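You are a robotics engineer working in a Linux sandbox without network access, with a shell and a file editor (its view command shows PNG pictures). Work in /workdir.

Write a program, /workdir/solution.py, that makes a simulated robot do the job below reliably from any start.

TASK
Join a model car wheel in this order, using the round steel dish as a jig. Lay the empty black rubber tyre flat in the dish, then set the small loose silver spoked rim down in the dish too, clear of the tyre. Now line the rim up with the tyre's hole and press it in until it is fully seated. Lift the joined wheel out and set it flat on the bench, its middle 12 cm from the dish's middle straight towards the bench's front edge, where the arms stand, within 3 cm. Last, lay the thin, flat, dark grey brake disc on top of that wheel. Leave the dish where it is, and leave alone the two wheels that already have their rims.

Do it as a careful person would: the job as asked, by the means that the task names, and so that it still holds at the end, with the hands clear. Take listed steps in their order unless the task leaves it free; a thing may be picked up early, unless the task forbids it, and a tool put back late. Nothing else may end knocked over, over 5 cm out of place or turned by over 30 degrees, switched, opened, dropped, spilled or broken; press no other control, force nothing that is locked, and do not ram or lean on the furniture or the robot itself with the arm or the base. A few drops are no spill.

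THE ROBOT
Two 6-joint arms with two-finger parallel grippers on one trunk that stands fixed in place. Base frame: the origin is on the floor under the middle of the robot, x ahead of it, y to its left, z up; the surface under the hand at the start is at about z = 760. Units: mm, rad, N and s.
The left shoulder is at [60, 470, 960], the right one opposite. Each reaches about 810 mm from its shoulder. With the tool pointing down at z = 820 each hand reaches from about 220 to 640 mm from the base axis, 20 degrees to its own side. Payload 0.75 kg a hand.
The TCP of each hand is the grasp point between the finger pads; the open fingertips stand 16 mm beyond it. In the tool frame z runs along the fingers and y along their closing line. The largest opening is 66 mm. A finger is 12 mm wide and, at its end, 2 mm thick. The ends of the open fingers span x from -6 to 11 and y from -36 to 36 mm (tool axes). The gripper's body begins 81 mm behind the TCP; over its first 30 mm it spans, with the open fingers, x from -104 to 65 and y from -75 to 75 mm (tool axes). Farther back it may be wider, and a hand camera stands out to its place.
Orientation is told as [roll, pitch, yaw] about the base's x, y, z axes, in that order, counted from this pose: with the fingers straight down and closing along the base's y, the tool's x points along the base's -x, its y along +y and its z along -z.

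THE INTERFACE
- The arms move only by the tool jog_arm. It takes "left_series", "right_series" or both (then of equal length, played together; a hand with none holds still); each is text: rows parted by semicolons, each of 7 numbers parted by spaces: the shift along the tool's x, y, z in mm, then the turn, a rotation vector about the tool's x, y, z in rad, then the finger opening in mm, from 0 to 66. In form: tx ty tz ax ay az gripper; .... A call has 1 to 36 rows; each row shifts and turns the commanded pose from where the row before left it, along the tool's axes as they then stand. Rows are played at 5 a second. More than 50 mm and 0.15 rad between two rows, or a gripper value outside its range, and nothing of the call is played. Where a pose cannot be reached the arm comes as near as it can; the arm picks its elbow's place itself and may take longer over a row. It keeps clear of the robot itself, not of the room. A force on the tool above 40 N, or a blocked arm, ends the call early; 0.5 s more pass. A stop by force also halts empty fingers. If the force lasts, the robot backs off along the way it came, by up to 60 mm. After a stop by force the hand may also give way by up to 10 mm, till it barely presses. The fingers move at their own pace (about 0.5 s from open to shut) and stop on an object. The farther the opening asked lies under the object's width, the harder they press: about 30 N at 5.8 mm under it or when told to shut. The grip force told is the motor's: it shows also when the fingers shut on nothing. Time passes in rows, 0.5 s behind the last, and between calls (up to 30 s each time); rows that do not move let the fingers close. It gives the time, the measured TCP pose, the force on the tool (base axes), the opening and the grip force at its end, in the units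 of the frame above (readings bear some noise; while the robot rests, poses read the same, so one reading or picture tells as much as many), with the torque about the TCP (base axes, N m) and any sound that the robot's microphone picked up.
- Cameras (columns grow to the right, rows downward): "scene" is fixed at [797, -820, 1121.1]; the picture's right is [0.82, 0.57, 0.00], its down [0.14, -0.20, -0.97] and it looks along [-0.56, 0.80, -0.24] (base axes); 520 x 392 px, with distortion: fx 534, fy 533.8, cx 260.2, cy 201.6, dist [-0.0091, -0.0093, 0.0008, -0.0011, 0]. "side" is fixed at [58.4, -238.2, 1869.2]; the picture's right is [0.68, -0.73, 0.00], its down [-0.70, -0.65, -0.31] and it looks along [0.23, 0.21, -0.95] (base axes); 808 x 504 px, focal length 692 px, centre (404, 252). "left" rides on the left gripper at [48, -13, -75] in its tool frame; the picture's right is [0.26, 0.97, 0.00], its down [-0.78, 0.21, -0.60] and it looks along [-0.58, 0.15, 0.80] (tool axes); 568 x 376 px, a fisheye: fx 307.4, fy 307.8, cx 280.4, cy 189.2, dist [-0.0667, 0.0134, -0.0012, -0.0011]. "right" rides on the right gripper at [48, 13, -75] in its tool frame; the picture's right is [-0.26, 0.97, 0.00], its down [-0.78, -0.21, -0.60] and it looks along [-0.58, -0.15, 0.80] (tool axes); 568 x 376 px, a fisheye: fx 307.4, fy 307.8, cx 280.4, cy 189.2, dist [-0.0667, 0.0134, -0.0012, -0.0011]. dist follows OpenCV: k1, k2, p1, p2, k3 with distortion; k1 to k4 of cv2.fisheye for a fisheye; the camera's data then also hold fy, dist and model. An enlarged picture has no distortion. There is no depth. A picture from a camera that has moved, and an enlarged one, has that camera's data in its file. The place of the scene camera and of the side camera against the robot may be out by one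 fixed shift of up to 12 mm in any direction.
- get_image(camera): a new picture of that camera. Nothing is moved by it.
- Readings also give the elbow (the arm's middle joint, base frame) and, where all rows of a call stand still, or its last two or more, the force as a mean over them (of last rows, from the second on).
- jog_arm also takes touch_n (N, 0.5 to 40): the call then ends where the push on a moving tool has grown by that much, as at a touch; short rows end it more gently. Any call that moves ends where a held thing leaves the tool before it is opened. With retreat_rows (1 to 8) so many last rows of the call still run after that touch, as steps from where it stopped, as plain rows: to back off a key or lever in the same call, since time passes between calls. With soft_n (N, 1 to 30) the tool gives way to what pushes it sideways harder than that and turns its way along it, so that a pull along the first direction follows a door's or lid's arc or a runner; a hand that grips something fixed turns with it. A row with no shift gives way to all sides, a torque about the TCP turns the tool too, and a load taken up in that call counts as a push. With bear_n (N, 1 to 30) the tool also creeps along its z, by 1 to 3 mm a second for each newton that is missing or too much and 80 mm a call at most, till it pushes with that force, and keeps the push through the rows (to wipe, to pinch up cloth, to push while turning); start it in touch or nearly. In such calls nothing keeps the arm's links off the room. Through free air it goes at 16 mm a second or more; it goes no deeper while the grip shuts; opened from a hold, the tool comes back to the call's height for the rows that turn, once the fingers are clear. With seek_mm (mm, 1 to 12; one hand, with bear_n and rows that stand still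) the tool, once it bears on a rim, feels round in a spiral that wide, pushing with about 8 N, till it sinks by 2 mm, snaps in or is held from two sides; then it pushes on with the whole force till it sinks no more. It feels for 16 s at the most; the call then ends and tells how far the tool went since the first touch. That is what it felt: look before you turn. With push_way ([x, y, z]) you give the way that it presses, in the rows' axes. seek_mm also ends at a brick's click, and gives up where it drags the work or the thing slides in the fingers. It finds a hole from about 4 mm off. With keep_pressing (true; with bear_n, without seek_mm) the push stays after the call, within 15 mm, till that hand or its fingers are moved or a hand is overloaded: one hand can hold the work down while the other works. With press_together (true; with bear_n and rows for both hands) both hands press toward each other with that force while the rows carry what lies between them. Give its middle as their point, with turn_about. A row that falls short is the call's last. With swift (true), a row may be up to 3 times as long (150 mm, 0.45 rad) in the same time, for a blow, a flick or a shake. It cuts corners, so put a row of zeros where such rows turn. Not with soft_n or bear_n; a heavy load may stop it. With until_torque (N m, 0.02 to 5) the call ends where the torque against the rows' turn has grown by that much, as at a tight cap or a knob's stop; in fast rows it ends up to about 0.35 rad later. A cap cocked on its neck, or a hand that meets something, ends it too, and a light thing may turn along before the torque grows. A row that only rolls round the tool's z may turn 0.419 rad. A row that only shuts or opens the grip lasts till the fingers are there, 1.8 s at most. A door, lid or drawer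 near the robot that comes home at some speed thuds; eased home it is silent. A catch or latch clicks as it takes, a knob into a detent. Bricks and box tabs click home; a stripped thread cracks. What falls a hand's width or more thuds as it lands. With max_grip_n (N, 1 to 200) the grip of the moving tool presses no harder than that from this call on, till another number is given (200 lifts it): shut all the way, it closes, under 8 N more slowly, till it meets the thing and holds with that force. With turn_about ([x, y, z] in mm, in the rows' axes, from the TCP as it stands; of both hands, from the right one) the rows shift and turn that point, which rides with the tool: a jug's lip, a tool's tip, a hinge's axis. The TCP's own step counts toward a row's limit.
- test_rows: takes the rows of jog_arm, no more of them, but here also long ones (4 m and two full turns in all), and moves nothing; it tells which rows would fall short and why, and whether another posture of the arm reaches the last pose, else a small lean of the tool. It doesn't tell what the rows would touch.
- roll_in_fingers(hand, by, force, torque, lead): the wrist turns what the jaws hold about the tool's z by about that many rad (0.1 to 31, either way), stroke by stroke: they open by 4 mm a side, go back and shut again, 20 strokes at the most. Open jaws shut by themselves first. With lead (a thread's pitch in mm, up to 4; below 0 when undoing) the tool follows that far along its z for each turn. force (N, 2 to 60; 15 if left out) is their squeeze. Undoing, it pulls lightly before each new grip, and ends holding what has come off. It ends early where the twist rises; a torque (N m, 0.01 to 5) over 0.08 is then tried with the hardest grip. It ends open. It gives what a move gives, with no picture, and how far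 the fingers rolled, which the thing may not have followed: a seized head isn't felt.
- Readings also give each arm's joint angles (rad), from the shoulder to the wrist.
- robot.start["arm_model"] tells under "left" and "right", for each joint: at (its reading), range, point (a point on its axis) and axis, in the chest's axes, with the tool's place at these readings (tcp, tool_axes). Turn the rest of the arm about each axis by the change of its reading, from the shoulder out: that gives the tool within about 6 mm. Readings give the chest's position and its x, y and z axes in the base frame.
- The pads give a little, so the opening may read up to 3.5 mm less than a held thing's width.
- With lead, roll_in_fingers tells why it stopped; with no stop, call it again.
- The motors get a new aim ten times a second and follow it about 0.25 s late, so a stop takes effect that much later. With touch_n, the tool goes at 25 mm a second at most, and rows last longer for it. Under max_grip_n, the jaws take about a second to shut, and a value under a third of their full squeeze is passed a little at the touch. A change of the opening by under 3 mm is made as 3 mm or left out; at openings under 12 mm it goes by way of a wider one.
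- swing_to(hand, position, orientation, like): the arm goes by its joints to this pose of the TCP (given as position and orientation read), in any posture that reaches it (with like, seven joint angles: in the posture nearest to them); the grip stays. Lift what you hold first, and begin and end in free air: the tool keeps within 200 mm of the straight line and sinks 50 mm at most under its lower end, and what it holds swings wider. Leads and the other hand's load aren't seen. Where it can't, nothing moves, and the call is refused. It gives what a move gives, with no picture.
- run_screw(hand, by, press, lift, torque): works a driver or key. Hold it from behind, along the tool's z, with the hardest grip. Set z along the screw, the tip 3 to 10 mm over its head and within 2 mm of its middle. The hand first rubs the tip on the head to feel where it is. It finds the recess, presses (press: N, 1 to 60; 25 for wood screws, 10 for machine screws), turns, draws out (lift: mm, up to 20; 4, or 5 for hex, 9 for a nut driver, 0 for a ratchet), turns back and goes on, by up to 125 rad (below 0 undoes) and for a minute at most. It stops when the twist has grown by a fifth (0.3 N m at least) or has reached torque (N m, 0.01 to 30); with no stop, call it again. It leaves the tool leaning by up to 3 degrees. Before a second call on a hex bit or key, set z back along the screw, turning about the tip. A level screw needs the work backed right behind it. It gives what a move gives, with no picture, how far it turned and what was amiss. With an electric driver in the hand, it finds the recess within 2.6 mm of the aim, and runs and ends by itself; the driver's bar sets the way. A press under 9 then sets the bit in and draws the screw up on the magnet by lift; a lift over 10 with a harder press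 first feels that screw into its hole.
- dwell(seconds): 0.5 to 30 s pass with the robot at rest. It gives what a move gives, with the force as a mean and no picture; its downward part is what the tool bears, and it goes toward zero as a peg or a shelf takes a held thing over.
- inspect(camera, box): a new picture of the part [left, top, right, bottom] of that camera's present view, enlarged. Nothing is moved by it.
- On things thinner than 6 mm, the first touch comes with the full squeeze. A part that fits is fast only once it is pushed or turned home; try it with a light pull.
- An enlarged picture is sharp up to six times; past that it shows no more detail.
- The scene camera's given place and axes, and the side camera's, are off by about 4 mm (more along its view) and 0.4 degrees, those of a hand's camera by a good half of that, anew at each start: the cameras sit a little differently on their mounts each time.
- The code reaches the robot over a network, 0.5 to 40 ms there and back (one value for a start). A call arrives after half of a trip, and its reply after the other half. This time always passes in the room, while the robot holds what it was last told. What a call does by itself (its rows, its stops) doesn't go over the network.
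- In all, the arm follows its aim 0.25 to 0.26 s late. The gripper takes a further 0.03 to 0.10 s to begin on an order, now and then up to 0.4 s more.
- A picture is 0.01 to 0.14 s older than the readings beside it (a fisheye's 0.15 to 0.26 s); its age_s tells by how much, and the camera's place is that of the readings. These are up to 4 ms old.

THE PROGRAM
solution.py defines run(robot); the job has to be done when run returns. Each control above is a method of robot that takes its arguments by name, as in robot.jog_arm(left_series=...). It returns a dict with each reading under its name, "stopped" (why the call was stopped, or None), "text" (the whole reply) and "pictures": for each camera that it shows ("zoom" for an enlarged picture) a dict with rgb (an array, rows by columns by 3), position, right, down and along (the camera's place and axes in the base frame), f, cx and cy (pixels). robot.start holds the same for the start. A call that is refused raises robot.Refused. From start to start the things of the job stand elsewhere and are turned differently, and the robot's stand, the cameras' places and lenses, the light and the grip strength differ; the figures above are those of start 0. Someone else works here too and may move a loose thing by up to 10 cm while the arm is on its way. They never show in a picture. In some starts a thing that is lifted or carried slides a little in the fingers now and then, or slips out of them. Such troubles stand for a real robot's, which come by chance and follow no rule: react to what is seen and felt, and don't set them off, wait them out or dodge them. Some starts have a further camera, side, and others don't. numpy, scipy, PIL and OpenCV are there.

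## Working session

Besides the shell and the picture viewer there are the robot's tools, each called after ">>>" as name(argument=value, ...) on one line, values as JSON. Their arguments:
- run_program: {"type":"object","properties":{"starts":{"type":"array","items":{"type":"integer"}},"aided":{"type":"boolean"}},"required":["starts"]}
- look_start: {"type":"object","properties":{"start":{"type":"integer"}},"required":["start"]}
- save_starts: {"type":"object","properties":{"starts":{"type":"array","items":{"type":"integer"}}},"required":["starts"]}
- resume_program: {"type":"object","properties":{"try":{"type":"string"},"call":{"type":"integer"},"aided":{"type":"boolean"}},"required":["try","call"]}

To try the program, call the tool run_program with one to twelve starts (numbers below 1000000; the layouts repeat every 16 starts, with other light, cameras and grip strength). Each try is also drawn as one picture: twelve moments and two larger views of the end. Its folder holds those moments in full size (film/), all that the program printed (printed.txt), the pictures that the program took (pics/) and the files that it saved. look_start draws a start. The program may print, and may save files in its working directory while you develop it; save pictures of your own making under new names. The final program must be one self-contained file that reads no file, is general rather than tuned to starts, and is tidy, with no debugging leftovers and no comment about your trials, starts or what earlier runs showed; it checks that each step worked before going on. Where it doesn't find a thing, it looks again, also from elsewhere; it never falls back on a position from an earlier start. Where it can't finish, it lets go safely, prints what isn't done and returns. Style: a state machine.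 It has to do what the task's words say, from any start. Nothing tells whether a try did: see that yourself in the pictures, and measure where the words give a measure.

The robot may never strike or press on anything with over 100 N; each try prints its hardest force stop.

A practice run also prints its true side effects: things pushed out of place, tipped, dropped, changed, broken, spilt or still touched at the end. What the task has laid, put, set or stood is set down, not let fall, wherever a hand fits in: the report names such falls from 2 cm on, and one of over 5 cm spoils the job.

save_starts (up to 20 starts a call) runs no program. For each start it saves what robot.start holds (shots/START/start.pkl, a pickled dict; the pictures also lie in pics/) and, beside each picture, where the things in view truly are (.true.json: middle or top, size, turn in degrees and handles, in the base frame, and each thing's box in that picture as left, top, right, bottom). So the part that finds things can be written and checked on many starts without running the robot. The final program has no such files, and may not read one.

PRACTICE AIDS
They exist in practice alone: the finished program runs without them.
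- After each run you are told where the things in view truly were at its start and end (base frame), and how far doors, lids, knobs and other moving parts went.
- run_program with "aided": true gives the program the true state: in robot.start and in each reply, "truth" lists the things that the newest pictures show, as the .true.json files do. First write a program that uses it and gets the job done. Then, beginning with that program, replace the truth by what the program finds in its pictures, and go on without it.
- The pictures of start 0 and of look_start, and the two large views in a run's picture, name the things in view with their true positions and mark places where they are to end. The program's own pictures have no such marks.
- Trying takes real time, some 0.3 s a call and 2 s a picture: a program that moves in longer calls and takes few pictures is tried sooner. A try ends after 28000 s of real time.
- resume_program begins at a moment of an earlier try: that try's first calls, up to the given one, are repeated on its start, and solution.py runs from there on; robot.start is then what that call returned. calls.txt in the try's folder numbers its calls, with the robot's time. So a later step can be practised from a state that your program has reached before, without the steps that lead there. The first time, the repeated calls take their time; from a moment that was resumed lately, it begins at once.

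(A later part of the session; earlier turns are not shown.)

```bash
cd /workdir && ls -la . src runs && cat build.sh && cat src/a_kin.py
```

```text
.:
total 192
drwxr-xr-x  9 agent agent  4096 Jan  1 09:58 .
drwxr-xr-x 22 root  root   4096 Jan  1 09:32 ..
drwxr-xr-x  2 agent agent  4096 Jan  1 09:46 __pycache__
-rwxr-xr-x  1 agent agent    54 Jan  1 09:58 build.sh
-rw-r--r--  1 agent agent  1681 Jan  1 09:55 cal1.py
-rw-r--r--  1 agent agent  1210 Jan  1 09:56 cal2.py
-rw-r--r--  1 agent agent 16140 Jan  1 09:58 core.py
-rw-r--r--  1 agent agent  2376 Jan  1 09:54 fing.py
-rw-r--r--  1 agent agent  3037 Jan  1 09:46 jarm.py
-rw-r--r--  1 agent agent  2056 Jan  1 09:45 kin.py
-rw-r--r--  1 agent agent  2237 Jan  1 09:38 lib.py
-rw-r--r--  1 agent agent   901 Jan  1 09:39 mont.py
-rw-r--r--  1 agent agent 86860 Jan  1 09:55 obs.pkl
drwxr-xr-x  2 agent agent  4096 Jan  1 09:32 pics
-rw-r--r--  1 agent agent   336 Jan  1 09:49 rect.py
drwxr-xr-x 11 agent agent  4096 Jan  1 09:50 runs
drwxr-xr-x 18 agent agent  4096 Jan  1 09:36 shots
-rw-r--r--  1 agent agent   441 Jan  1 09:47 showp.py
-rw-r--r--  1 agent agent  1085 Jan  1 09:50 solution.py
drwxr-xr-x  2 agent agent  4096 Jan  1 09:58 src
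drwxr-xr-x  3 agent agent  4096 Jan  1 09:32 start0
-rw-r--r--  1 agent agent  1531 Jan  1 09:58 t_scan.py
drwxr-xr-x  2 agent agent  4096 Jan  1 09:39 v
-rw-r--r--  1 agent agent  3479 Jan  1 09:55 vis.py

runs:
total 44
drwxr-xr-x 11 agent agent 4096 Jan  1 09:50 .
drwxr-xr-x  9 agent agent 4096 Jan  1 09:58 ..
drwxr-xr-x  4 agent agent 4096 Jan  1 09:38 002_start0
drwxr-xr-x  4 agent agent 4096 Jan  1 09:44 003_start0
drwxr-xr-x  4 agent agent 4096 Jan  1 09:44 003_start1
drwxr-xr-x  4 agent agent 4096 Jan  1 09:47 004_start0
drwxr-xr-x  4 agent agent 4096 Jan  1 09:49 005_start3
drwxr-xr-x  4 agent agent 4096 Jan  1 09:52 006_start13
drwxr-xr-x  4 agent agent 4096 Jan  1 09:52 006_start3
drwxr-xr-x  4 agent agent 4096 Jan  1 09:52 006_start4
drwxr-xr-x  4 agent agent 4096 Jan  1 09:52 006_start6

src:
total 28
drwxr-xr-x 2 agent agent  4096 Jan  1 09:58 .
drwxr-xr-x 9 agent agent  4096 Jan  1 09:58 ..
-rw-r--r-- 1 agent agent  2597 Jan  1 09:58 a_kin.py
-rw-r--r-- 1 agent agent 13543 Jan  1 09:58 b_vis.py
#!/bin/bash
cd /workdir; cat src/[a-z]_*.py > core.py
import cv2
import numpy as np
from scipy.ndimage import map_coordinates
from scipy.optimize import least_squares, minimize
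from scipy.spatial.transform import Rotation

# ---------------------------------------------------------------- kinematics

SIGN = {"right": 1, "left": -1}
UP = np.array([0.0, 0.0, 1.0])
TOOL_DOWN = np.diag([-1.0, 1.0, -1.0])
UPPER_ARM = np.array([60.0, 0.0, 300.0])
FOREARM = 300.0
WRIST_TO_TCP = 199.8


def rot_y(a):
    c, s = np.cos(a), np.sin(a)
    return np.array([[c, 0, s], [0, 1, 0], [-s, 0, c]])


def rot_z(a):
    c, s = np.cos(a), np.sin(a)
    return np.array([[c, -s, 0], [s, c, 0], [0, 0, 1.0]])


def unit(v):
    return v / np.linalg.norm(v)


def gap(a, b):
    """Distance of two points as seen from above."""
    return float(np.hypot(a[0] - b[0], a[1] - b[1]))


def level(point, z):
    return np.array([point[0], point[1], z], float)


def shoulder(side):
    return np.array([60.0, -470.0 * SIGN[side], 960.0])


def forward(side, q):
    """Position and axes of the TCP at six joint angles."""
    m = SIGN[side]
    R = rot_z(m * q[0]) @ rot_y(q[1])
    p = shoulder(side) + R @ UPPER_ARM
    R = R @ rot_y(q[2])
    p = p + R[:, 2] * FOREARM
    R = R @ rot_z(m * q[3]) @ rot_y(q[4]) @ rot_z(m * q[5])
    return p + R[:, 2] * WRIST_TO_TCP, R


def inverse(side, p, R, roll_near=2.0):
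    """Joint angles for a TCP pose, elbow up; None where it is out of reach."""
    m = SIGN[side]
    w = p - R[:, 2] * WRIST_TO_TCP - shoulder(side)
    heading, radius = np.arctan2(w[1], w[0]), np.hypot(w[0], w[1])
    upper, crank = np.linalg.norm(UPPER_ARM), np.arctan2(UPPER_ARM[0], UPPER_ARM[2])
    cos_bend = (w @ w - upper ** 2 - FOREARM ** 2) / (2 * upper * FOREARM)
    if abs(cos_bend) > 1:
        return None
    bend = np.arccos(cos_bend)
    lift = np.arctan2(radius, w[2]) - np.arctan2(FOREARM * np.sin(bend), upper + FOREARM * cos_bend)
    W = (rot_z(heading) @ rot_y(lift + bend)).T @ R
    roll = m * np.arctan2(W[2, 1], -W[2, 0])
    roll += 2 * np.pi * np.round((roll_near - roll) / (2 * np.pi))
    return np.array([m * heading, lift - crank, bend + crank, m * np.arctan2(W[1, 2], W[0, 2]),
                     np.arccos(np.clip(W[2, 2], -1, 1)), roll])


def leaned(heading, lean):
    """Tool axes with level jaws, the fingers leaning towards `heading` and the camera above them."""
    return rot_z(heading) @ rot_y(np.pi - lean) @ rot_z(np.pi)


def read_pose(reply, side):
    axes = Rotation.from_euler("xyz", reply[side + "_orientation"]).as_matrix() @ TOOL_DOWN
    return np.array(reply[side + "_position"], float), axes
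```

```bash
cd /workdir && cat src/b_vis.py
```

```text
# -------------------------------------------------------------------- vision

# Each part is a stack of level circles (radius, height above its foot).
OUTLINES = {
    "tyre": [(12.85, 2.6), (10.4, 10.0), (12.85, 7.4)],
    "rim": [(7.4, 0.0), (7.75, 7.7)],
    "disc": [(6.5, 0.0), (6.5, 1.8)],
    "dish": [(43.2, 16.5)],
}
SPOKE_HEIGHT = 7.3
TURNS = np.linspace(0, 2 * np.pi, 120, endpoint=False)
OUTWARD = np.stack([np.cos(TURNS), np.sin(TURNS), 0 * TURNS], 1)

# One finger in tool axes, y counted outward from its pad: three edges near the tip and two hulls.
FINGER_EDGES = [((6.0, 0, 16), (-1.0, 0, 16)), ((-3.2, 0.2, 14), (-13.2, 2.9, -14)),
                ((7.85, 2.9, 14), (12.6, 13.5, -10))]
FINGER_HULLS = [
    np.array([[7.45, 0, 16], [7.45, 2.05, 16], [-2.45, 0, 16], [-2.45, 2.05, 16],
              [19, 5.7, -42], [19, 27.6, -42], [-26, 6.5, -50], [-26, 31, -50]]),
    np.array([[x, y, z] for x, z in ((19, -36), (27, -43), (27, -66), (-30, -66), (-26, -50))
              for y in (6.5, 32)]),
]


def to_pixels(picture, v):
    """Pixel places of points given in the camera's axes."""
    x, y, z = v[..., 0], v[..., 1], v[..., 2]
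    if picture.get("model") == "fisheye":
        r = np.maximum(np.hypot(x, y), 1e-9)
        a = np.arctan2(r, z)
        k = picture["dist"]
        scale = a * (1 + k[0] * a ** 2 + k[1] * a ** 4 + k[2] * a ** 6 + k[3] * a ** 8) / r
        scale = np.where(a < 1.3, scale, 10 / r)
    else:
        scale = 1 / np.maximum(z, 1e-3)
    return np.stack([picture["cx"] + picture["f"] * x * scale,
                     picture["cy"] + picture.get("fy", picture["f"]) * y * scale], -1)


def on_finger(points, side, opening):
    return np.asarray(points, float) * [1, side, 1] + [0, side * opening / 2, 0]


def grey(picture):
    return cv2.GaussianBlur(picture["rgb"].astype(np.float32).mean(2), (0, 0), 0.7)


def pick_values(image, pixels, order=1):
    return map_coordinates(image, [pixels[..., 1], pixels[..., 0]], order=order)


def fit_fingertips(picture, origin, axes, opening):
    """The camera's true place on the hand, from the fingers' edges; also the share of edges that fit."""
    image = np.log(grey(picture) + 5)
    share = np.linspace(0, 1, 12)[:, None]
    points, normals = [], []
    for side in (-1, 1):
        inside = to_pixels(picture, (on_finger([2, 2, 6], side, opening) - origin) @ axes)
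        for a, b in FINGER_EDGES:
            edge = on_finger(a + share * np.subtract(b, a), side, opening)
            px = to_pixels(picture, (edge - origin) @ axes)
            normal = unit((px[-1] - px[0])[::-1] * [1, -1])
            points.append(edge)
            normals.append(np.tile(normal * np.sign(normal @ (px.mean(0) - inside)), (len(edge), 1)))
    points, normals = np.vstack(points), np.vstack(normals)
    px_per_mm = picture["f"] / 100

    across = np.arange(-7, 7.1, 0.5)
    places = origin + np.stack(np.meshgrid(across, across, np.arange(-12, 12.1, 3)), -1).reshape(-1, 3) @ axes.T
    px = to_pixels(picture, (points - places[:, None]) @ axes)
    step = normals * 0.5 * px_per_mm
    contrast = np.clip(pick_values(image, px + step) - pick_values(image, px - step), 0, 0.6)
    origin = places[contrast.mean(1).argmax()]

    image = grey(picture)
    for span in (1.2, 0.6):
        t = np.arange(-span * px_per_mm, span * px_per_mm, 0.25)
        px = to_pixels(picture, (points - origin) @ axes)
        values = pick_values(image, px[:, None] + normals[:, None] * t[:, None])
        edge = px + normals * t[2:-2][(values[:, 4:] - values[:, :-4]).argmax(1)][:, None]
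        fit = least_squares(lambda o: ((to_pixels(picture, (points - o) @ axes) - edge) * normals).sum(1),
                            origin, loss="cauchy", f_scale=0.7)
        origin = fit.x
    return origin, float(np.mean(np.abs(fit.fun) < 0.2 * px_per_mm))


def finger_mask(picture, origin, axes, opening, margin):
    mask = np.zeros(picture["rgb"].shape[:2], np.uint8)
    for side in (-1, 1):
        for hull in FINGER_HULLS:
            corners = on_finger(hull, side, opening)
            chords = [corners[:, None] + (corners - corners[:, None]) * t for t in (0, 0.25, 0.5)]
            v = (np.reshape(chords, (-1, 3)) - origin) @ axes
            px = np.clip(to_pixels(picture, v[v[:, 2] > 0.35 * np.hypot(v[:, 0], v[:, 1])]), -2e4, 2e4)
            if len(px) > 2:
                cv2.fillConvexPoly(mask, cv2.convexHull(px.astype(np.int32)), 1)
    size = 2 * int(np.ceil(margin * picture["f"] / 100)) + 1
    return cv2.dilate(mask, cv2.getStructuringElement(cv2.MORPH_ELLIPSE, (size, size)))


class View:
    """A hand camera's picture with the camera's true pose; the fingers are masked out."""

    def __init__(self, picture, origin, axes, hidden):
        self.picture, self.origin, self.axes = picture, origin, axes
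        self.image = grey(picture)
        self.free = (hidden == 0).astype(np.uint8)
        if picture.get("model") == "fisheye":
            rows, columns = np.indices(hidden.shape)
            self.free[np.hypot(columns - picture["cx"], rows - picture["cy"]) > 0.9 * picture["f"]] = 0
        self.free[[0, -1]] = 0
        self.free[:, [0, -1]] = 0

    def pixels(self, points):
        return to_pixels(self.picture, (np.asarray(points, float) - self.origin) @ self.axes)

    def sample(self, points):
        """Brightness at points in space, and whether each of them is in sight."""
        px = self.pixels(points)
        return pick_values(self.image, px), pick_values(self.free, px, order=0) > 0

    def resolution(self, point):
        return np.linalg.norm(point - self.origin) / self.picture["f"]

    def on_level(self, point, z):
        """Where the line of sight through a point meets a level."""
        return self.origin + (point - self.origin) * (z - self.origin[2]) / (point[2] - self.origin[2])

    def plan(self, corner, size, step):
        """A level patch redrawn as seen from straight above; x runs along the columns."""
        x, y = np.meshgrid(np.arange(0, size[0], step), np.arange(0, size[1], step))
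        values, seen = self.sample(corner + np.stack([x, y, 0 * x], -1))
        return values.astype(np.float32), seen


def silhouette(eye, foot, kind, z):
    """A part's outline as thrown from the eye onto the level z, one point for each outward direction."""
    radii, heights = np.array(OUTLINES[kind]).T
    centres = foot + heights[:, None] * UP
    scale = (z - eye[2]) / (centres[:, 2] - eye[2])
    centres, radii = eye + (centres - eye) * scale[:, None], radii * scale
    outer = (OUTWARD @ centres.T + radii).argmax(1)
    return centres[outer] + OUTWARD * radii[outer, None]


def search_outline(view, foot, kind, reach, step):
    """The place within reach where a part's outline has most brightness outside and least inside."""
    ring, out = silhouette(view.origin, foot, kind, foot[2] + OUTLINES[kind][-1][1])[::3], OUTWARD[::3]
    grid = np.arange(-reach, reach + 0.01, step)
    shifts = np.stack(np.meshgrid(grid, grid, [0]), -1).reshape(-1, 1, 3)
    outside, seen_outside = view.sample(shifts + ring + out * step)
    inside, seen_inside = view.sample(shifts + ring - out * step)
    contrast = np.clip(np.log((outside + 5) / (inside + 5)), -0.1, 0.3) * (seen_outside & seen_inside)
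    return foot + shifts[contrast.mean(1).argmax(), 0]


def fit_outline(view, foot, kind, by_size=False):
    """Refine a part's foot on its outline; gives it with the shares of the outline that fit and are in sight."""
    count = 3 if by_size else 2
    pixel = view.resolution(foot)
    for span in (2.5, 1.2, 0.6):
        span = max(span, 2.5 * pixel)
        z = foot[2] + OUTLINES[kind][-1][1]
        ring = silhouette(view.origin, foot, kind, z)
        t = np.arange(-span, span, pixel / 4)
        values, seen = view.sample(ring[:, None] + OUTWARD[:, None] * t[:, None])
        rise = values[:, 6:] - values[:, :-6]
        seen = seen.all(1)
        good = seen & (rise.max(1) > 0.04 * values.mean(1))
        if good.sum() < 20:
            return foot, 0.0, seen.mean()
        edge = ring + OUTWARD * t[3:-3][rise.argmax(1)][:, None]

        def misses(x):
            return ((silhouette(view.origin, np.r_[x, foot[count:]], kind, z) - edge) * OUTWARD).sum(1)[good]

        fit = least_squares(misses, foot[:count], loss="cauchy", f_scale=max(span / 6, pixel / 2))
        foot = np.r_[fit.x, foot[count:]]
    tolerance = max(0.3, 0.7 * pixel, 0.02 * OUTLINES[kind][0][0])
    return foot, np.sum(np.abs(fit.fun) < tolerance) / len(TURNS), seen.mean()


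def spokedness(view, hubs):
    """For each point, the share of the variation round it that repeats eight times a turn."""
    turns = np.linspace(0, 2 * np.pi, 64, endpoint=False)
    rings = np.arange(2.4, 6.3, 0.6)[:, None, None] * np.stack([np.cos(turns), np.sin(turns), 0 * turns], 1)
    values, seen = view.sample(np.asarray(hubs)[..., None, None, :] + rings)
    values = np.log(values + 10)
    mean = (values * seen).sum(-1, keepdims=True) / np.maximum(seen.sum(-1, keepdims=True), 1)
    power = np.abs(np.fft.rfft((values - mean) * seen)[..., 3:28]) ** 2
    spokes = power[..., 5::8].sum(-1) / (power.sum(-1) + 0.3)
    return spokes.mean(-1)


def find_spokes(view, foot, reach):
    """The foot of the rim whose spoked face lies within reach, and how clear the spokes are."""
    grid = np.arange(-reach, reach + 0.01, 0.5)
    hubs = foot + SPOKE_HEIGHT * UP + np.stack(np.meshgrid(grid, grid, [0]), -1).reshape(-1, 3)
    hub = hubs[spokedness(view, hubs).argmax()]
    fit = minimize(lambda xy: -spokedness(view, level(xy, hub[2])), hub[:2], method="Nelder-Mead",
                   options={"initial_simplex": hub[:2] + np.array([[0, 0], [0.3, 0], [0, 0.3]]), "xatol": 0.02})
    return level(fit.x, foot[2]), -float(fit.fun)


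def darkness(view, foot, kind, inner, outer):
    """Brightness between two radii on a part's top, as a share of the brightness round the part."""
    radius, height = OUTLINES[kind][-1]
    top = foot + height * UP
    inside, seen = view.sample(top + np.linspace(inner, outer, 5)[:, None, None] * OUTWARD)
    around, seen_around = view.sample(silhouette(view.origin, foot, kind, top[2]) + 4 * OUTWARD)
    if seen.sum() < 30 or seen_around.sum() < 10:
        return 1.0
    return float(inside[seen].mean() / np.percentile(around[seen_around], 70))


def scan(view, corner, size):
    """What in a wide picture may be one of the parts: a list of (kind, foot)."""
    values, seen = view.plan(corner + 4 * UP, size, 1.0)
    if seen.sum() < 1000:
        return []
    values[~seen] = 0
    bench = cv2.morphologyEx(cv2.blur(values, (3, 3)), cv2.MORPH_CLOSE, np.ones((41, 41), np.uint8))
    ratio = np.where(seen, values / np.maximum(bench, 1), 1)
    found = []

    def blobs(limit):
        mask = cv2.morphologyEx((ratio < limit).astype(np.uint8), cv2.MORPH_CLOSE,
                                cv2.getStructuringElement(cv2.MORPH_ELLIPSE, (7, 7)))
        for contour in cv2.findContours(mask, cv2.RETR_LIST, cv2.CHAIN_APPROX_NONE)[0]:
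            centre, radius = cv2.minEnclosingCircle(contour)
            if cv2.contourArea(cv2.convexHull(contour)) > 0.4 * np.pi * radius ** 2:
                yield corner + [centre[0], centre[1], 0], radius

    def add(kind, foot, reach, least):
        if any(k == kind and gap(f, foot) < 6 for k, f in found):
            return
        foot, fits, in_sight = fit_outline(view, search_outline(view, foot, kind, reach, 1.0), kind, kind != "rim")
        if fits > least and fits > 0.7 * in_sight and abs(foot[2] - corner[2]) < 0.2 * (view.origin[2] - corner[2]):
            height = OUTLINES[kind][-1][1]
            foot = level(view.on_level(foot + height * UP, corner[2] + height), corner[2])
            shade = darkness(view, foot, kind, 0, 0.6 * OUTLINES[kind][0][0])
            if SHADES[kind][0] < shade < SHADES[kind][1]:
                found.append((kind, foot))

    for foot, radius in blobs(0.5):
        if 10 < radius < 20:
            add("tyre", foot, 4, 0.5)
        if 4.5 < radius < 10:
            add("disc", foot, 3, 0.5)
    for limit in (0.7, 0.85):
        for foot, radius in blobs(limit):
            if 5 < radius < 16 and all(gap(f, foot) > 10 for k, f in found if k != "disc"):
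                if view.sample(foot + 5 * OUTWARD + 7 * UP)[1].all():
                    found.append(("rim", foot))
    for foot in dish_votes(view, corner, size):
        add("dish", foot, 5, 0.4)
    return found


SHADES = {"tyre": (0, 0.4), "disc": (0, 0.55), "dish": (0.3, 2)}


def dish_votes(view, corner, size, step=2.0):
    """The likeliest places for the dish: rings of its size that are darker inside than outside."""
    radius, height = OUTLINES["dish"][0]
    values, seen = view.plan(corner + height * UP, size, step)
    seen = cv2.erode(seen.astype(np.uint8), np.ones((3, 3), np.uint8))
    slopes = [cv2.Sobel(np.log(values + 5), cv2.CV_32F, *d, ksize=3) * seen for d in ((1, 0), (0, 1))]
    steep = np.maximum(np.hypot(*slopes), 0.4)
    y, x = np.mgrid[-26:27, -26:27] * step
    r = np.maximum(np.hypot(x, y), 1)
    ring = np.exp(-((r - radius) / 2.5) ** 2)
    votes = sum(cv2.filter2D(s / steep, -1, ring * d / r / ring.sum(), borderType=cv2.BORDER_CONSTANT)
                for s, d in zip(slopes, (x, y)))
    for _ in range(2):
        row, column = np.unravel_index(votes.argmax(), votes.shape)
        if votes[row, column] > 0.15:
            yield corner + [column * step, row * step, 0]
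        cv2.circle(votes, (int(column), int(row)), 12, 0, -1)
```

```bash
cd /workdir && cat jarm.py kin.py && cat solution.py && cat t_scan.py
```

```text
from kin import *
import pickle
LOG=[]
class JArm:
    def __init__(s,robot,side):
        s.r=robot; s.side=side; s.last=robot.start; s.g=66
        s.p=np.array(robot.start[side+'_position']); s.R=rmat(robot.start[side+'_orientation']); s.qc=qfine(robot.start,side)
    def q(s): return qfine(s.last,s.side)
    def pos(s): return np.array(s.last[s.side+'_position'])
    def rot(s): return rmat(s.last[s.side+'_orientation'])
    def goq(s,q=None,g=None,step=30,hold=0,tag='',n=None,**kw):
        q=s.qc if q is None else np.array(q,float); g=s.g if g is None else g
        p,R=fk(s.side,q)
        if n is None: n=int(max(1,np.ceil(np.linalg.norm(p-s.p)/step),np.ceil(np.abs(q-s.qc).max()/0.11)))
        rows=[]
        for i in range(1,n+1):
            p,R=fk(s.side,s.qc+(q-s.qc)*i/n)
            rows.append(' '.join('%.6f'%x for x in [*(s.R.T@(p-s.p)),*Rot.from_matrix(s.R.T@R).as_rotvec(),g]))
            s.p,s.R=p,R
        rows+=['0 0 0 0 0 0 %.2f'%g]*hold
        for k in range(0,len(rows),36):
            s.last=s.r.jog_arm(**{s.side+'_series':';'.join(rows[k:k+36])},**kw)
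        s.qc=q.copy(); s.g=g
        LOG.append(dict(tag=tag,side=s.side,qc=q.copy(),n=n,hold=hold,r={k:v for k,v in s.last.items() if k not in('pictures','text')}))
        if s.last['stopped']: print('STOPPED',s.last['stopped'])
        return s.last
    def target(s,tip,t,delta=0.2):
        m=SG[s.side]; h=np.arctan2(tip[1]+470*m,tip[0]-60); R=leaned(h+m*delta,np.radians(t))
        return ik(s.side,np.array(tip,float)-16*R[:,2],R,np.array([0,0,0,0,0,2.]))
def save(): pickle.dump(LOG,open('log.pkl','wb'))
from lib import project,proj_cam
DB=np.array([2.3,20.5,9,2,4.5,3])*1e-3
class CArm(JArm):
    def __init__(s,robot,side):
        super().__init__(robot,side); s.c=np.array([0,-13,-8,0,0,0])*1e-3; s.dir=np.zeros(6)
    def move(s,q,g=None,it=2,tag='',tol=0.8,**kw):
        for i in range(it):
            q0=s.q(); e=q-q0
            mv=np.abs(e)>np.array([.8,1,3,4,4,8])*1e-3
            qc=np.where(mv,q+s.c+np.sign(e)*DB,s.qc)
            s.goq(qc,g=g,hold=1,tag=tag,**kw)
            q1=s.q(); ok=mv&((q1-q0)*np.sign(e)>0.002)
            s.c=np.where(ok,s.c+0.6*((qc-q1-np.sign(e)*DB)-s.c),s.c)
            err=s.pos()-fk(s.side,q)[0]
            if np.linalg.norm(err)<tol: break
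        print('move',tag,i,np.round(err,1),np.round(s.c*1000))
PICS=[]
def snap(A,box=None,tag=''):
    r=A.r.get_image(camera=A.side) if box is None else A.r.inspect(camera=A.side,box=[int(round(b)) for b in box])
    p=r['pictures'][A.side if box is None else 'zoom']
    PICS.append(dict(pic=p,tag=tag,side=A.side,r={k:v for k,v in A.last.items() if k not in('pictures','text')},truth=r.get('truth')))
    return p
def zoomat(A,full,P,mm,tag=''):
    u,v=project(full,P)[0]; h=max(40,mm*307/np.linalg.norm(P-full['position']))
    if not(20<u<548 and 20<v<356): return None
    return snap(A,[max(0,u-h),max(0,v-h),min(568,u+h),min(376,v+h)],tag)
def save(): pickle.dump(LOG,open('log.pkl','wb')); pickle.dump(PICS,open('pics.pkl','wb'))
import numpy as np
from scipy.spatial.transform import Rotation as Rot
R0=np.diag([-1.,1.,-1.])
def rmat(rpy): return Rot.from_euler('xyz',rpy).as_matrix()@R0
def rpy(R): return Rot.from_matrix(R@R0.T).as_euler('xyz')
def Ry(a): c,s=np.cos(a),np.sin(a); return np.array([[c,0,s],[0,1,0],[-s,0,c]])
def Rz(a): c,s=np.cos(a),np.sin(a); return np.array([[c,-s,0],[s,c,0],[0,0,1.]])
SG={'right':1,'left':-1}
LT=199.8
def chain(side,q):
    m=SG[side]; P=[];A=[]
    p=np.array([60.,-470.*m,960.]); 
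    P.append(p);A.append(np.array([0,0,m*1.])); R=Rz(m*q[0])
    P.append(p);A.append(R[:,1]); R=R@Ry(q[1]); p=p+R@[60,0,300]
    P.append(p);A.append(R[:,1]); R=R@Ry(q[2]); p=p+R@[0,0,300]
    P.append(p);A.append(m*R[:,2]); R=R@Rz(m*q[3])
    P.append(p);A.append(R[:,1]); R=R@Ry(q[4])
    P.append(p);A.append(m*R[:,2]); R=R@Rz(m*q[5]); p=p+R@[0,0,LT]
    return p,R,np.array(P),np.array(A)
def fk(side,q): return chain(side,q)[:2]
def jac(side,q,pt=None):
    p,R,P,A=chain(side,q)
    if pt is not None: p=p+R@pt
    return np.vstack([np.cross(A,p-P).T,A.T])
def ik(side,p,R,q0):
    m=SG[side]; w=p-R[:,2]*LT-np.array([60.,-470.*m,960.])
    h=np.arctan2(w[1],w[0]); r=np.hypot(w[0],w[1]); d=np.hypot(r,w[2]); a=np.hypot(60,300); b=300.; o=np.arctan2(60,300)
    c=(d*d-a*a-b*b)/(2*a*b)
    if abs(c)>1: return None
    bend=np.arccos(c); q2=np.arctan2(r,w[2])-np.arctan2(b*np.sin(bend),a+b*np.cos(bend))-o; q3=bend+o
    M=(Rz(h)@Ry(q2+q3)).T@R
    q5=np.arccos(np.clip(M[2,2],-1,1)); q4=np.arctan2(M[1,2],M[0,2]); q6=np.arctan2(M[2,1],-M[2,0])
    q=np.array([m*h,q2,q3,m*q4,q5,m*q6])
    q[5]+=2*np.pi*np.round((q0[5]-q[5])/(2*np.pi))
    return q
def qread(r,side): q=r[side+'_joint angles']; return np.array([q[0],q[1],q[3],q[4],q[5],q[6]])
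def qfine(r,side):
    return ik(side,np.array(r[side+'_position']),rmat(r[side+'_orientation']),qread(r,side))
def leaned(psi,t):
    z=np.array([np.sin(t)*np.cos(psi),np.sin(t)*np.sin(psi),-np.cos(t)]); x=np.array([np.cos(t)*np.cos(psi),np.cos(t)*np.sin(psi),np.sin(t)])
    return np.c_[x,np.cross(z,x),z]
import sys; sys.path.insert(0,'/workdir')
from jarm import *
def run(robot):
    T={t['name']:np.array(t.get('centre',[0,0,0])) for t in robot.start['truth']}
    O=dict(tyre=T['front model tyre'],rim=T['front silver model wheel'],dish=T['steel parts dish'],disc=T['grey brake disc'])
    L=CArm(robot,'left'); A=CArm(robot,'right')
    rng=np.random.default_rng(1)
    y0=O['rim'][1]-100
    for H,G in ((L,A),(A,L)):
        m=SG[H.side]
        G.move(G.target([330,m*380,900],5),tag='park',it=1)
        H.move(H.target([330,y0-m*30,880],12),tag='f',it=1)
        for g in (66,40,20,8):
            H.goq(g=g,hold=4); snap(H,tag='finger%d'%g); snap(H,[170,50,400,200],tag='tips%d'%g)
        k=0
        while k<14:
            P=np.array([rng.uniform(330,500),y0+rng.uniform(-160,130),rng.uniform(860,960)]); r=np.hypot(P[0]-60,P[1]+470*m)
            q=H.target(P,max(0,(r-560)/3.6)+rng.uniform(0,12),rng.uniform(0.2,0.5))
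            if q is None or q[4]<0.3 or q[2]<0.7 or q[5]>2.95: continue
            H.move(q,g=66,it=1); H.goq(hold=2); snap(H,tag='full'); k+=1
    save()
import pickle,glob,json,time
from core import *
from vis import mount
np.set_printoptions(linewidth=200,suppress=True,precision=1)
N=dict(tyre='front model tyre',rim='front silver model wheel',dish='steel parts dish',disc='grey brake disc')
for s in (3,4,6,13):
    P=pickle.load(open(f'runs/006_start{s}/pics.pkl','rb')); T={}
    for f in glob.glob(f'shots/{s}/pics/*.true.json'):
        for t in json.load(open(f))['things']: T[t['name']]=t
    for base in (0,22):
        sd=P[base]['side']; o0,M=mount(sd); t0=time.time()
        o,q=fit_fingertips(P[base+3]['pic'],o0,M,40); o2,q2=fit_fingertips(P[base+1]['pic'],o0,M,66); t1=time.time()
        hit={n:0 for n in N}; vis_={n:0 for n in N}; fp=[]
        for i in range(8,22):
            p=P[base+i]; c,R=read_pose(p['r'],sd)
            v=View(p['pic'],c+R@o,R@M,finger_mask(p['pic'],o,M,66,1.5))
            F=scan(v,np.array([200,-350,760.]),(440,740))
            for n in N:
                t=np.r_[T[N[n]]['centre'][:2],765]; vis_[n]+=v.sample(t+OUTWARD*(OUTLINES[n][0][0]+(10 if n!='dish' else 0)))[1].mean()>(.95 if n!='dish' else .6)
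                hit[n]+=any(k==n and gap(f,t)<28 for k,f in F)
            fp+=[(k,f[:2].round().astype(int).tolist()) for k,f in F if gap(f,T[N[k]]['centre'])>28]
        print(s,sd,o-o0,'%.2f'%q,o2-o0,'%.2f'%q2,'%.1fs %.2fs'%((t1-t0)/2,(time.time()-t1)/14),{n:(hit[n],int(vis_[n])) for n in N},len(fp),[f for f in fp if f[0]!='rim'],[f[1] for f in fp if f[0]=='rim' and f[1][0]<600 and gap(f[1],T[N['disc']]['centre'])>28][:6])
```

```bash
cd /workdir && cat vis.py cal1.py cal2.py mont.py showp.py && python3 - <<'E'
import pickle
s=pickle.load(open('shots/0/start.pkl','rb'))
p=s['pictures']['left']; print({k:v for k,v in p.items() if k!='rgb'})
print([k for k in s])
E
cat runs/006_start3/calls.txt | head -12; ls runs/006_start3
```

```text
import numpy as np,cv2
from scipy.ndimage import map_coordinates
from scipy.optimize import least_squares
from kin import *
from lib import proj_cam
def mount(sd):
    m=SG[sd]; a=np.array([-0.577,-m*0.153,0.8025]); r=np.array([-m*0.256,0.9667,0]); a/=np.linalg.norm(a); r-=a*(a@r); r/=np.linalg.norm(r)
    return np.array([48,m*12.7,-75.]),np.c_[r,np.cross(a,r),a]
FPARTS=[np.array([[7.45,0,16],[7.45,2.05,16],[-2.45,0,16],[-2.45,2.05,16],[19,5.7,-42],[19,27.6,-42],[-26,6.5,-50],[-26,31,-50]]),
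        np.array([[x,y,z] for x,z in ((19,-36),(27,-43),(27,-66),(-30,-66),(-26,-50)) for y in (6.5,32)])]
def finger_mask(pic,o,M,g,margin):
    mask=np.zeros(pic['rgb'].shape[:2],np.uint8)
    for sg in (-1,1):
        for part in FPARTS:
            X=part*[1,sg,1]+[0,sg*g/2,0]
            X=np.vstack([X[:,None]+(X[None]-X[:,None])*t for t in (0,.25,.5)]).reshape(-1,3)
            v=(X-o)@M; u=proj_cam(pic,v[v[:,2]>3])
            cv2.fillConvexPoly(mask,cv2.convexHull(np.clip(u,-2e4,2e4).astype(np.int32)),1)
    k=int(margin*pic['f']/100)*2+1
    return cv2.dilate(mask,cv2.getStructuringElement(cv2.MORPH_ELLIPSE,(k,k)))
class View:
    def __init__(s,pic,o,M,mask):
        s.pic=pic; s.o=o; s.M=M; s.gray=cv2.GaussianBlur(pic['rgb'].astype(np.float32).mean(2),(0,0),0.7); s.free=1-mask
        if pic.get('model')=='fisheye':
            h,w=mask.shape; y,x=np.mgrid[:h,:w]; s.free=s.free*(np.hypot(x-pic['cx'],y-pic['cy'])<280)
        s.free=s.free.astype(np.uint8); s.free[[0,-1]]=0; s.free[:,[0,-1]]=0
    def px(s,P): P=np.asarray(P,float); return proj_cam(s.pic,(P.reshape(-1,3)-s.o)@s.M).reshape(P.shape[:-1]+(2,))
    def sample(s,P):
        u=s.px(P); c=[u[...,1],u[...,0]]
        return map_coordinates(s.gray,c,order=1),map_coordinates(s.free,c,order=0)>0
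SHAPES=dict(tyre=[(12.75,2.6),(12.75,7.4),(10.4,10)],disc=[(6.5,0),(6.5,1.8)],dish=[(43.0,16.5)],rim=[(7.4,0),(7.75,7.7)])
ANG=np.linspace(0,2*np.pi,120,endpoint=False); U=np.c_[np.cos(ANG),np.sin(ANG),0*ANG]
def outline(o,foot,shape,z):
    "points of the silhouette on the level z, one for each outward direction"
    C=np.array([foot+[0,0,h] for r,h in shape]); s=(z-o[2])/(C[:,2]-o[2]); C=o+(C-o)*s[:,None]; R=np.array([r for r,h in shape])*s
    k=(U@C.T+R).argmax(1); return C[k]+U*R[k][:,None]
def fit_outline(v,foot,shape,spans=(3,1.5,.7),free_z=True):
    foot=np.array(foot,float)
    for span in spans:
        z=foot[2]+shape[-1][1]; X=outline(v.o,foot,shape,z); px=np.linalg.norm(foot-v.o)/v.pic['f']; span=max(span,2.5*px)
        t=np.arange(-span,span,px/4); val,ok=v.sample(X[:,None]+U[:,None]*t[None,:,None])
        d=val[:,6:]-val[:,:-6]; k=d.argmax(1); ok=ok.all(1); good=ok&(d.max(1)>0.03*val.mean(1))
        E=X+U*t[3:-3][k][:,None]
        if good.sum()<25: return None
        f=lambda x:((outline(v.o,np.r_[x,foot[2]][:3],shape,z)-E)*U).sum(1)
        x=least_squares(lambda x:f(x)[good],foot[:3 if free_z else 2],loss='cauchy',f_scale=max(span/8,px/2)).x
        r=f(x); foot=np.r_[x,foot[2]][:3]
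    inl=good&(np.abs(r)<max(.25,px*.6,shape[0][0]*.012))
    return foot,inl.sum()/120,ok.sum()/120,r,good
def ring_search(v,foot,shape,reach,step):
    g=np.arange(-reach,reach+.01,step); z=foot[2]+shape[-1][1]; X=outline(v.o,foot,shape,z)[::3]; u=U[::3]
    D=np.stack(np.meshgrid(g,g,[0]),-1).reshape(-1,1,3)
    a,oa=v.sample(D+X+u*step); b,ob=v.sample(D+X-u*step)
    sc=(np.clip(np.log((a+5)/(b+5)),-.1,.3)*(oa&ob)).mean(1); k=sc.argmax()
    return foot+D[k,0],sc[k]
import pickle,sys,glob,json
from vis import *
np.set_printoptions(linewidth=200,suppress=True,precision=1)
OFFS=np.array([[-3.439,-0.997,-1.445],[-1.995,-0.157,3.838],[-3.435,-0.868,5.08],[0.418,2.219,-0.384],[-3.899,1.271,0.82],[2.32,-0.333,-2.453],[0.26,0.223,-2.421],[-2.783,0.885,-0.968]])
N=dict(tyre='front model tyre',rim='front silver model wheel',dish='steel parts dish',disc='grey brake disc')
OBS={}
for si,s in enumerate((3,4,6,13)):
    P=pickle.load(open(f'runs/006_start{s}/pics.pkl','rb'))
    T={}
    for f in glob.glob(f'shots/{s}/pics/*.true.json'):
        for t in json.load(open(f))['things']: T[t['name']]=t
    for bi,base in enumerate((0,22)):
        obs=[]
        for i in [0]+list(range(8,22)):
            p=P[base+i]; sd=p['side']; o,M=mount(sd); o=o+OFFS[si*2+bi]; r=p['r']; R=rmat(r[sd+'_orientation']); c=np.array(r[sd+'_position'])
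            v=View(p['pic'],c+R@o,R@M,finger_mask(p['pic'],o,M,66,1.5))
            for n in ('tyre','dish','disc','rim'):
                t=np.r_[T[N[n]]['centre'][:2],760.]
                if not v.sample(t[None])[1][0] and n!='dish': continue
                f,sc=ring_search(v,t,SHAPES[n],26,1.5)
                o_=fit_outline(v,f,SHAPES[n],free_z=n in('dish','tyre'))
                if o_ is None or o_[1]<(0.5 if n!='rim' else .4) or sc<.08: continue
                obs.append(dict(i=i,n=n,q=qfine(r,sd),tool=R.T@(o_[0]+[0,0,SHAPES[n][-1][1]/2]-c),o=o,t=t+[0,0,SHAPES[n][-1][1]/2],err=o_[0]-t,inl=o_[1],side=sd))
        OBS[s,sd]=obs
        print(s,sd,len(obs),' '.join('%s%d:%s'%(b['n'][0::3],b['i'],b['err'].round().astype(int)) for b in obs if b['n']=='dish'))
pickle.dump(OBS,open('obs.pkl','wb'))
import pickle
from vis import *
np.set_printoptions(linewidth=200,suppress=True,precision=1)
OBS=pickle.load(open('obs.pkl','rb'))
def grav(q): return np.array([np.sin(q[1]+.2),np.sin(q[1]+q[2]),np.sin(q[1]+q[2]+q[4])])
def res1(b,dq,base,ks):
    p,R=fk(b['side'],b['q']+dq); X=R.T@(b['t']+base-p)-b['o']; Y=b['tool']-b['o']; d=np.linalg.norm(Y)
    e=(X/np.linalg.norm(X)-Y/d)*d
    return np.r_[e,(np.linalg.norm(X)-d*ks.get(b['n'],1))*(0.3 if b['n'] in ks else 0)]
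for mode in ('off','off+base','off+grav'):
  print(mode)
  for k,obs in OBS.items():
    def res(x):
        o=[]
        for b in obs:
            dq=x[:6]/57.3
            if mode=='off+grav': g=grav(b['q']); dq=dq+np.array([0,x[11]*(g[0]+g[1]*.6-1),x[12]*(g[1]-1),0,x[13]*g[2],0])/57.3
            o.append(res1(b,dq,x[6:9] if mode=='off+base' else 0,dict(tyre=1+x[9]/100,dish=1+x[10]/100)))
        return np.r_[np.concatenate(o),x*.1]
    x=least_squares(res,np.zeros(14),loss='cauchy',f_scale=1).x; r=res(x)[:-14].reshape(-1,4); e=np.linalg.norm(r[:,:3],axis=1)
    print(k,x[:6],x[6:9] if mode=='off+base' else x[11:],x[9:11],'med %.2f p80 %.2f'%(np.median(e),np.percentile(e,80)),'depth %.1f'%(np.median(np.abs(r[r[:,3]!=0,3]))/.3))
import sys,cv2,numpy as np
def mont(files,out,cols=3,w=520,h=None,gamma=1.0,labels=None):
    ims=[]
    for k,f in enumerate(files):
        im=cv2.imread(f) if isinstance(f,str) else f
        H=h or w
        s=min(w/im.shape[1],H/im.shape[0]); im=cv2.resize(im,None,fx=s,fy=s,interpolation=cv2.INTER_AREA if s<1 else cv2.INTER_CUBIC)
        if gamma!=1: im=(255*(im/255.)**gamma).astype(np.uint8)
        c=np.zeros((H,w,3),np.uint8); c[:im.shape[0],:im.shape[1]]=im[:H,:w]
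        lab=labels[k] if labels else (f.split('/')[-1] if isinstance(f,str) else '')
        cv2.putText(c,lab,(4,14),0,0.45,(0,255,255),1); ims.append(c)
    while len(ims)%cols: ims.append(np.zeros_like(ims[0]))
    cv2.imwrite(out,np.vstack([np.hstack(ims[i:i+cols]) for i in range(0,len(ims),cols)]))
if __name__=='__main__':
    mont(sys.argv[4:],'v/m.png',int(sys.argv[1]),int(sys.argv[2]),gamma=float(sys.argv[3]))
import sys,pickle,cv2
from mont import mont
P=pickle.load(open(sys.argv[1]+'/pics.pkl','rb'))
sel=eval(sys.argv[2]); cols=int(sys.argv[3]); w=int(sys.argv[4]); g=float(sys.argv[5]) if len(sys.argv)>5 else 0.7
I=[i for i,p in enumerate(P) if sel(i,p['tag'])]
mont([P[i]['pic']['rgb'][:,:,::-1].copy() for i in I],'v/m.png',cols,w,h=int(w*.67) if all(P[i]['tag']=='full' for i in I) else w,gamma=g,labels=['%d %s'%(i,P[i]['tag']) for i in I])
{'position': array([ 276. ,  131.1, 1091.4]), 'right': array([-0.2545,  0.9671,  0.0092]), 'down': array([0.7801, 0.1996, 0.5929]), 'along': array([ 0.5714,  0.1581, -0.8053]), 'f': 307.4, 'cx': 280.4, 'cy': 189.2, 'fy': 307.8, 'dist': array([-0.0667,  0.0134, -0.0012, -0.0011]), 'model': 'fisheye', 'age_s': 0.228}
['stopped', 'text', 'time', 'left_position', 'left_orientation', 'left_force', 'left_ft_torque', 'left_grip_width', 'left_finger_force', 'left_joint angles', 'left_elbow', 'right_position', 'right_orientation', 'right_force', 'right_ft_torque', 'right_grip_width', 'right_finger_force', 'right_joint angles', 'right_elbow', 'chest position', 'chest axes', 'pictures', 'arm_model']
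1 4.6 s jog_arm
2 9.3 s jog_arm
3 10.8 s jog_arm
4 10.8 s get_image
5 10.8 s inspect
6 12.6 s jog_arm
7 12.6 s get_image
8 12.6 s inspect
9 14.3 s jog_arm
10 14.3 s get_image
11 14.3 s inspect
12 15.9 s jog_arm
calls.txt
film
film.png
log.pkl
pics
pics.pkl
printed.txt
solution.py
```

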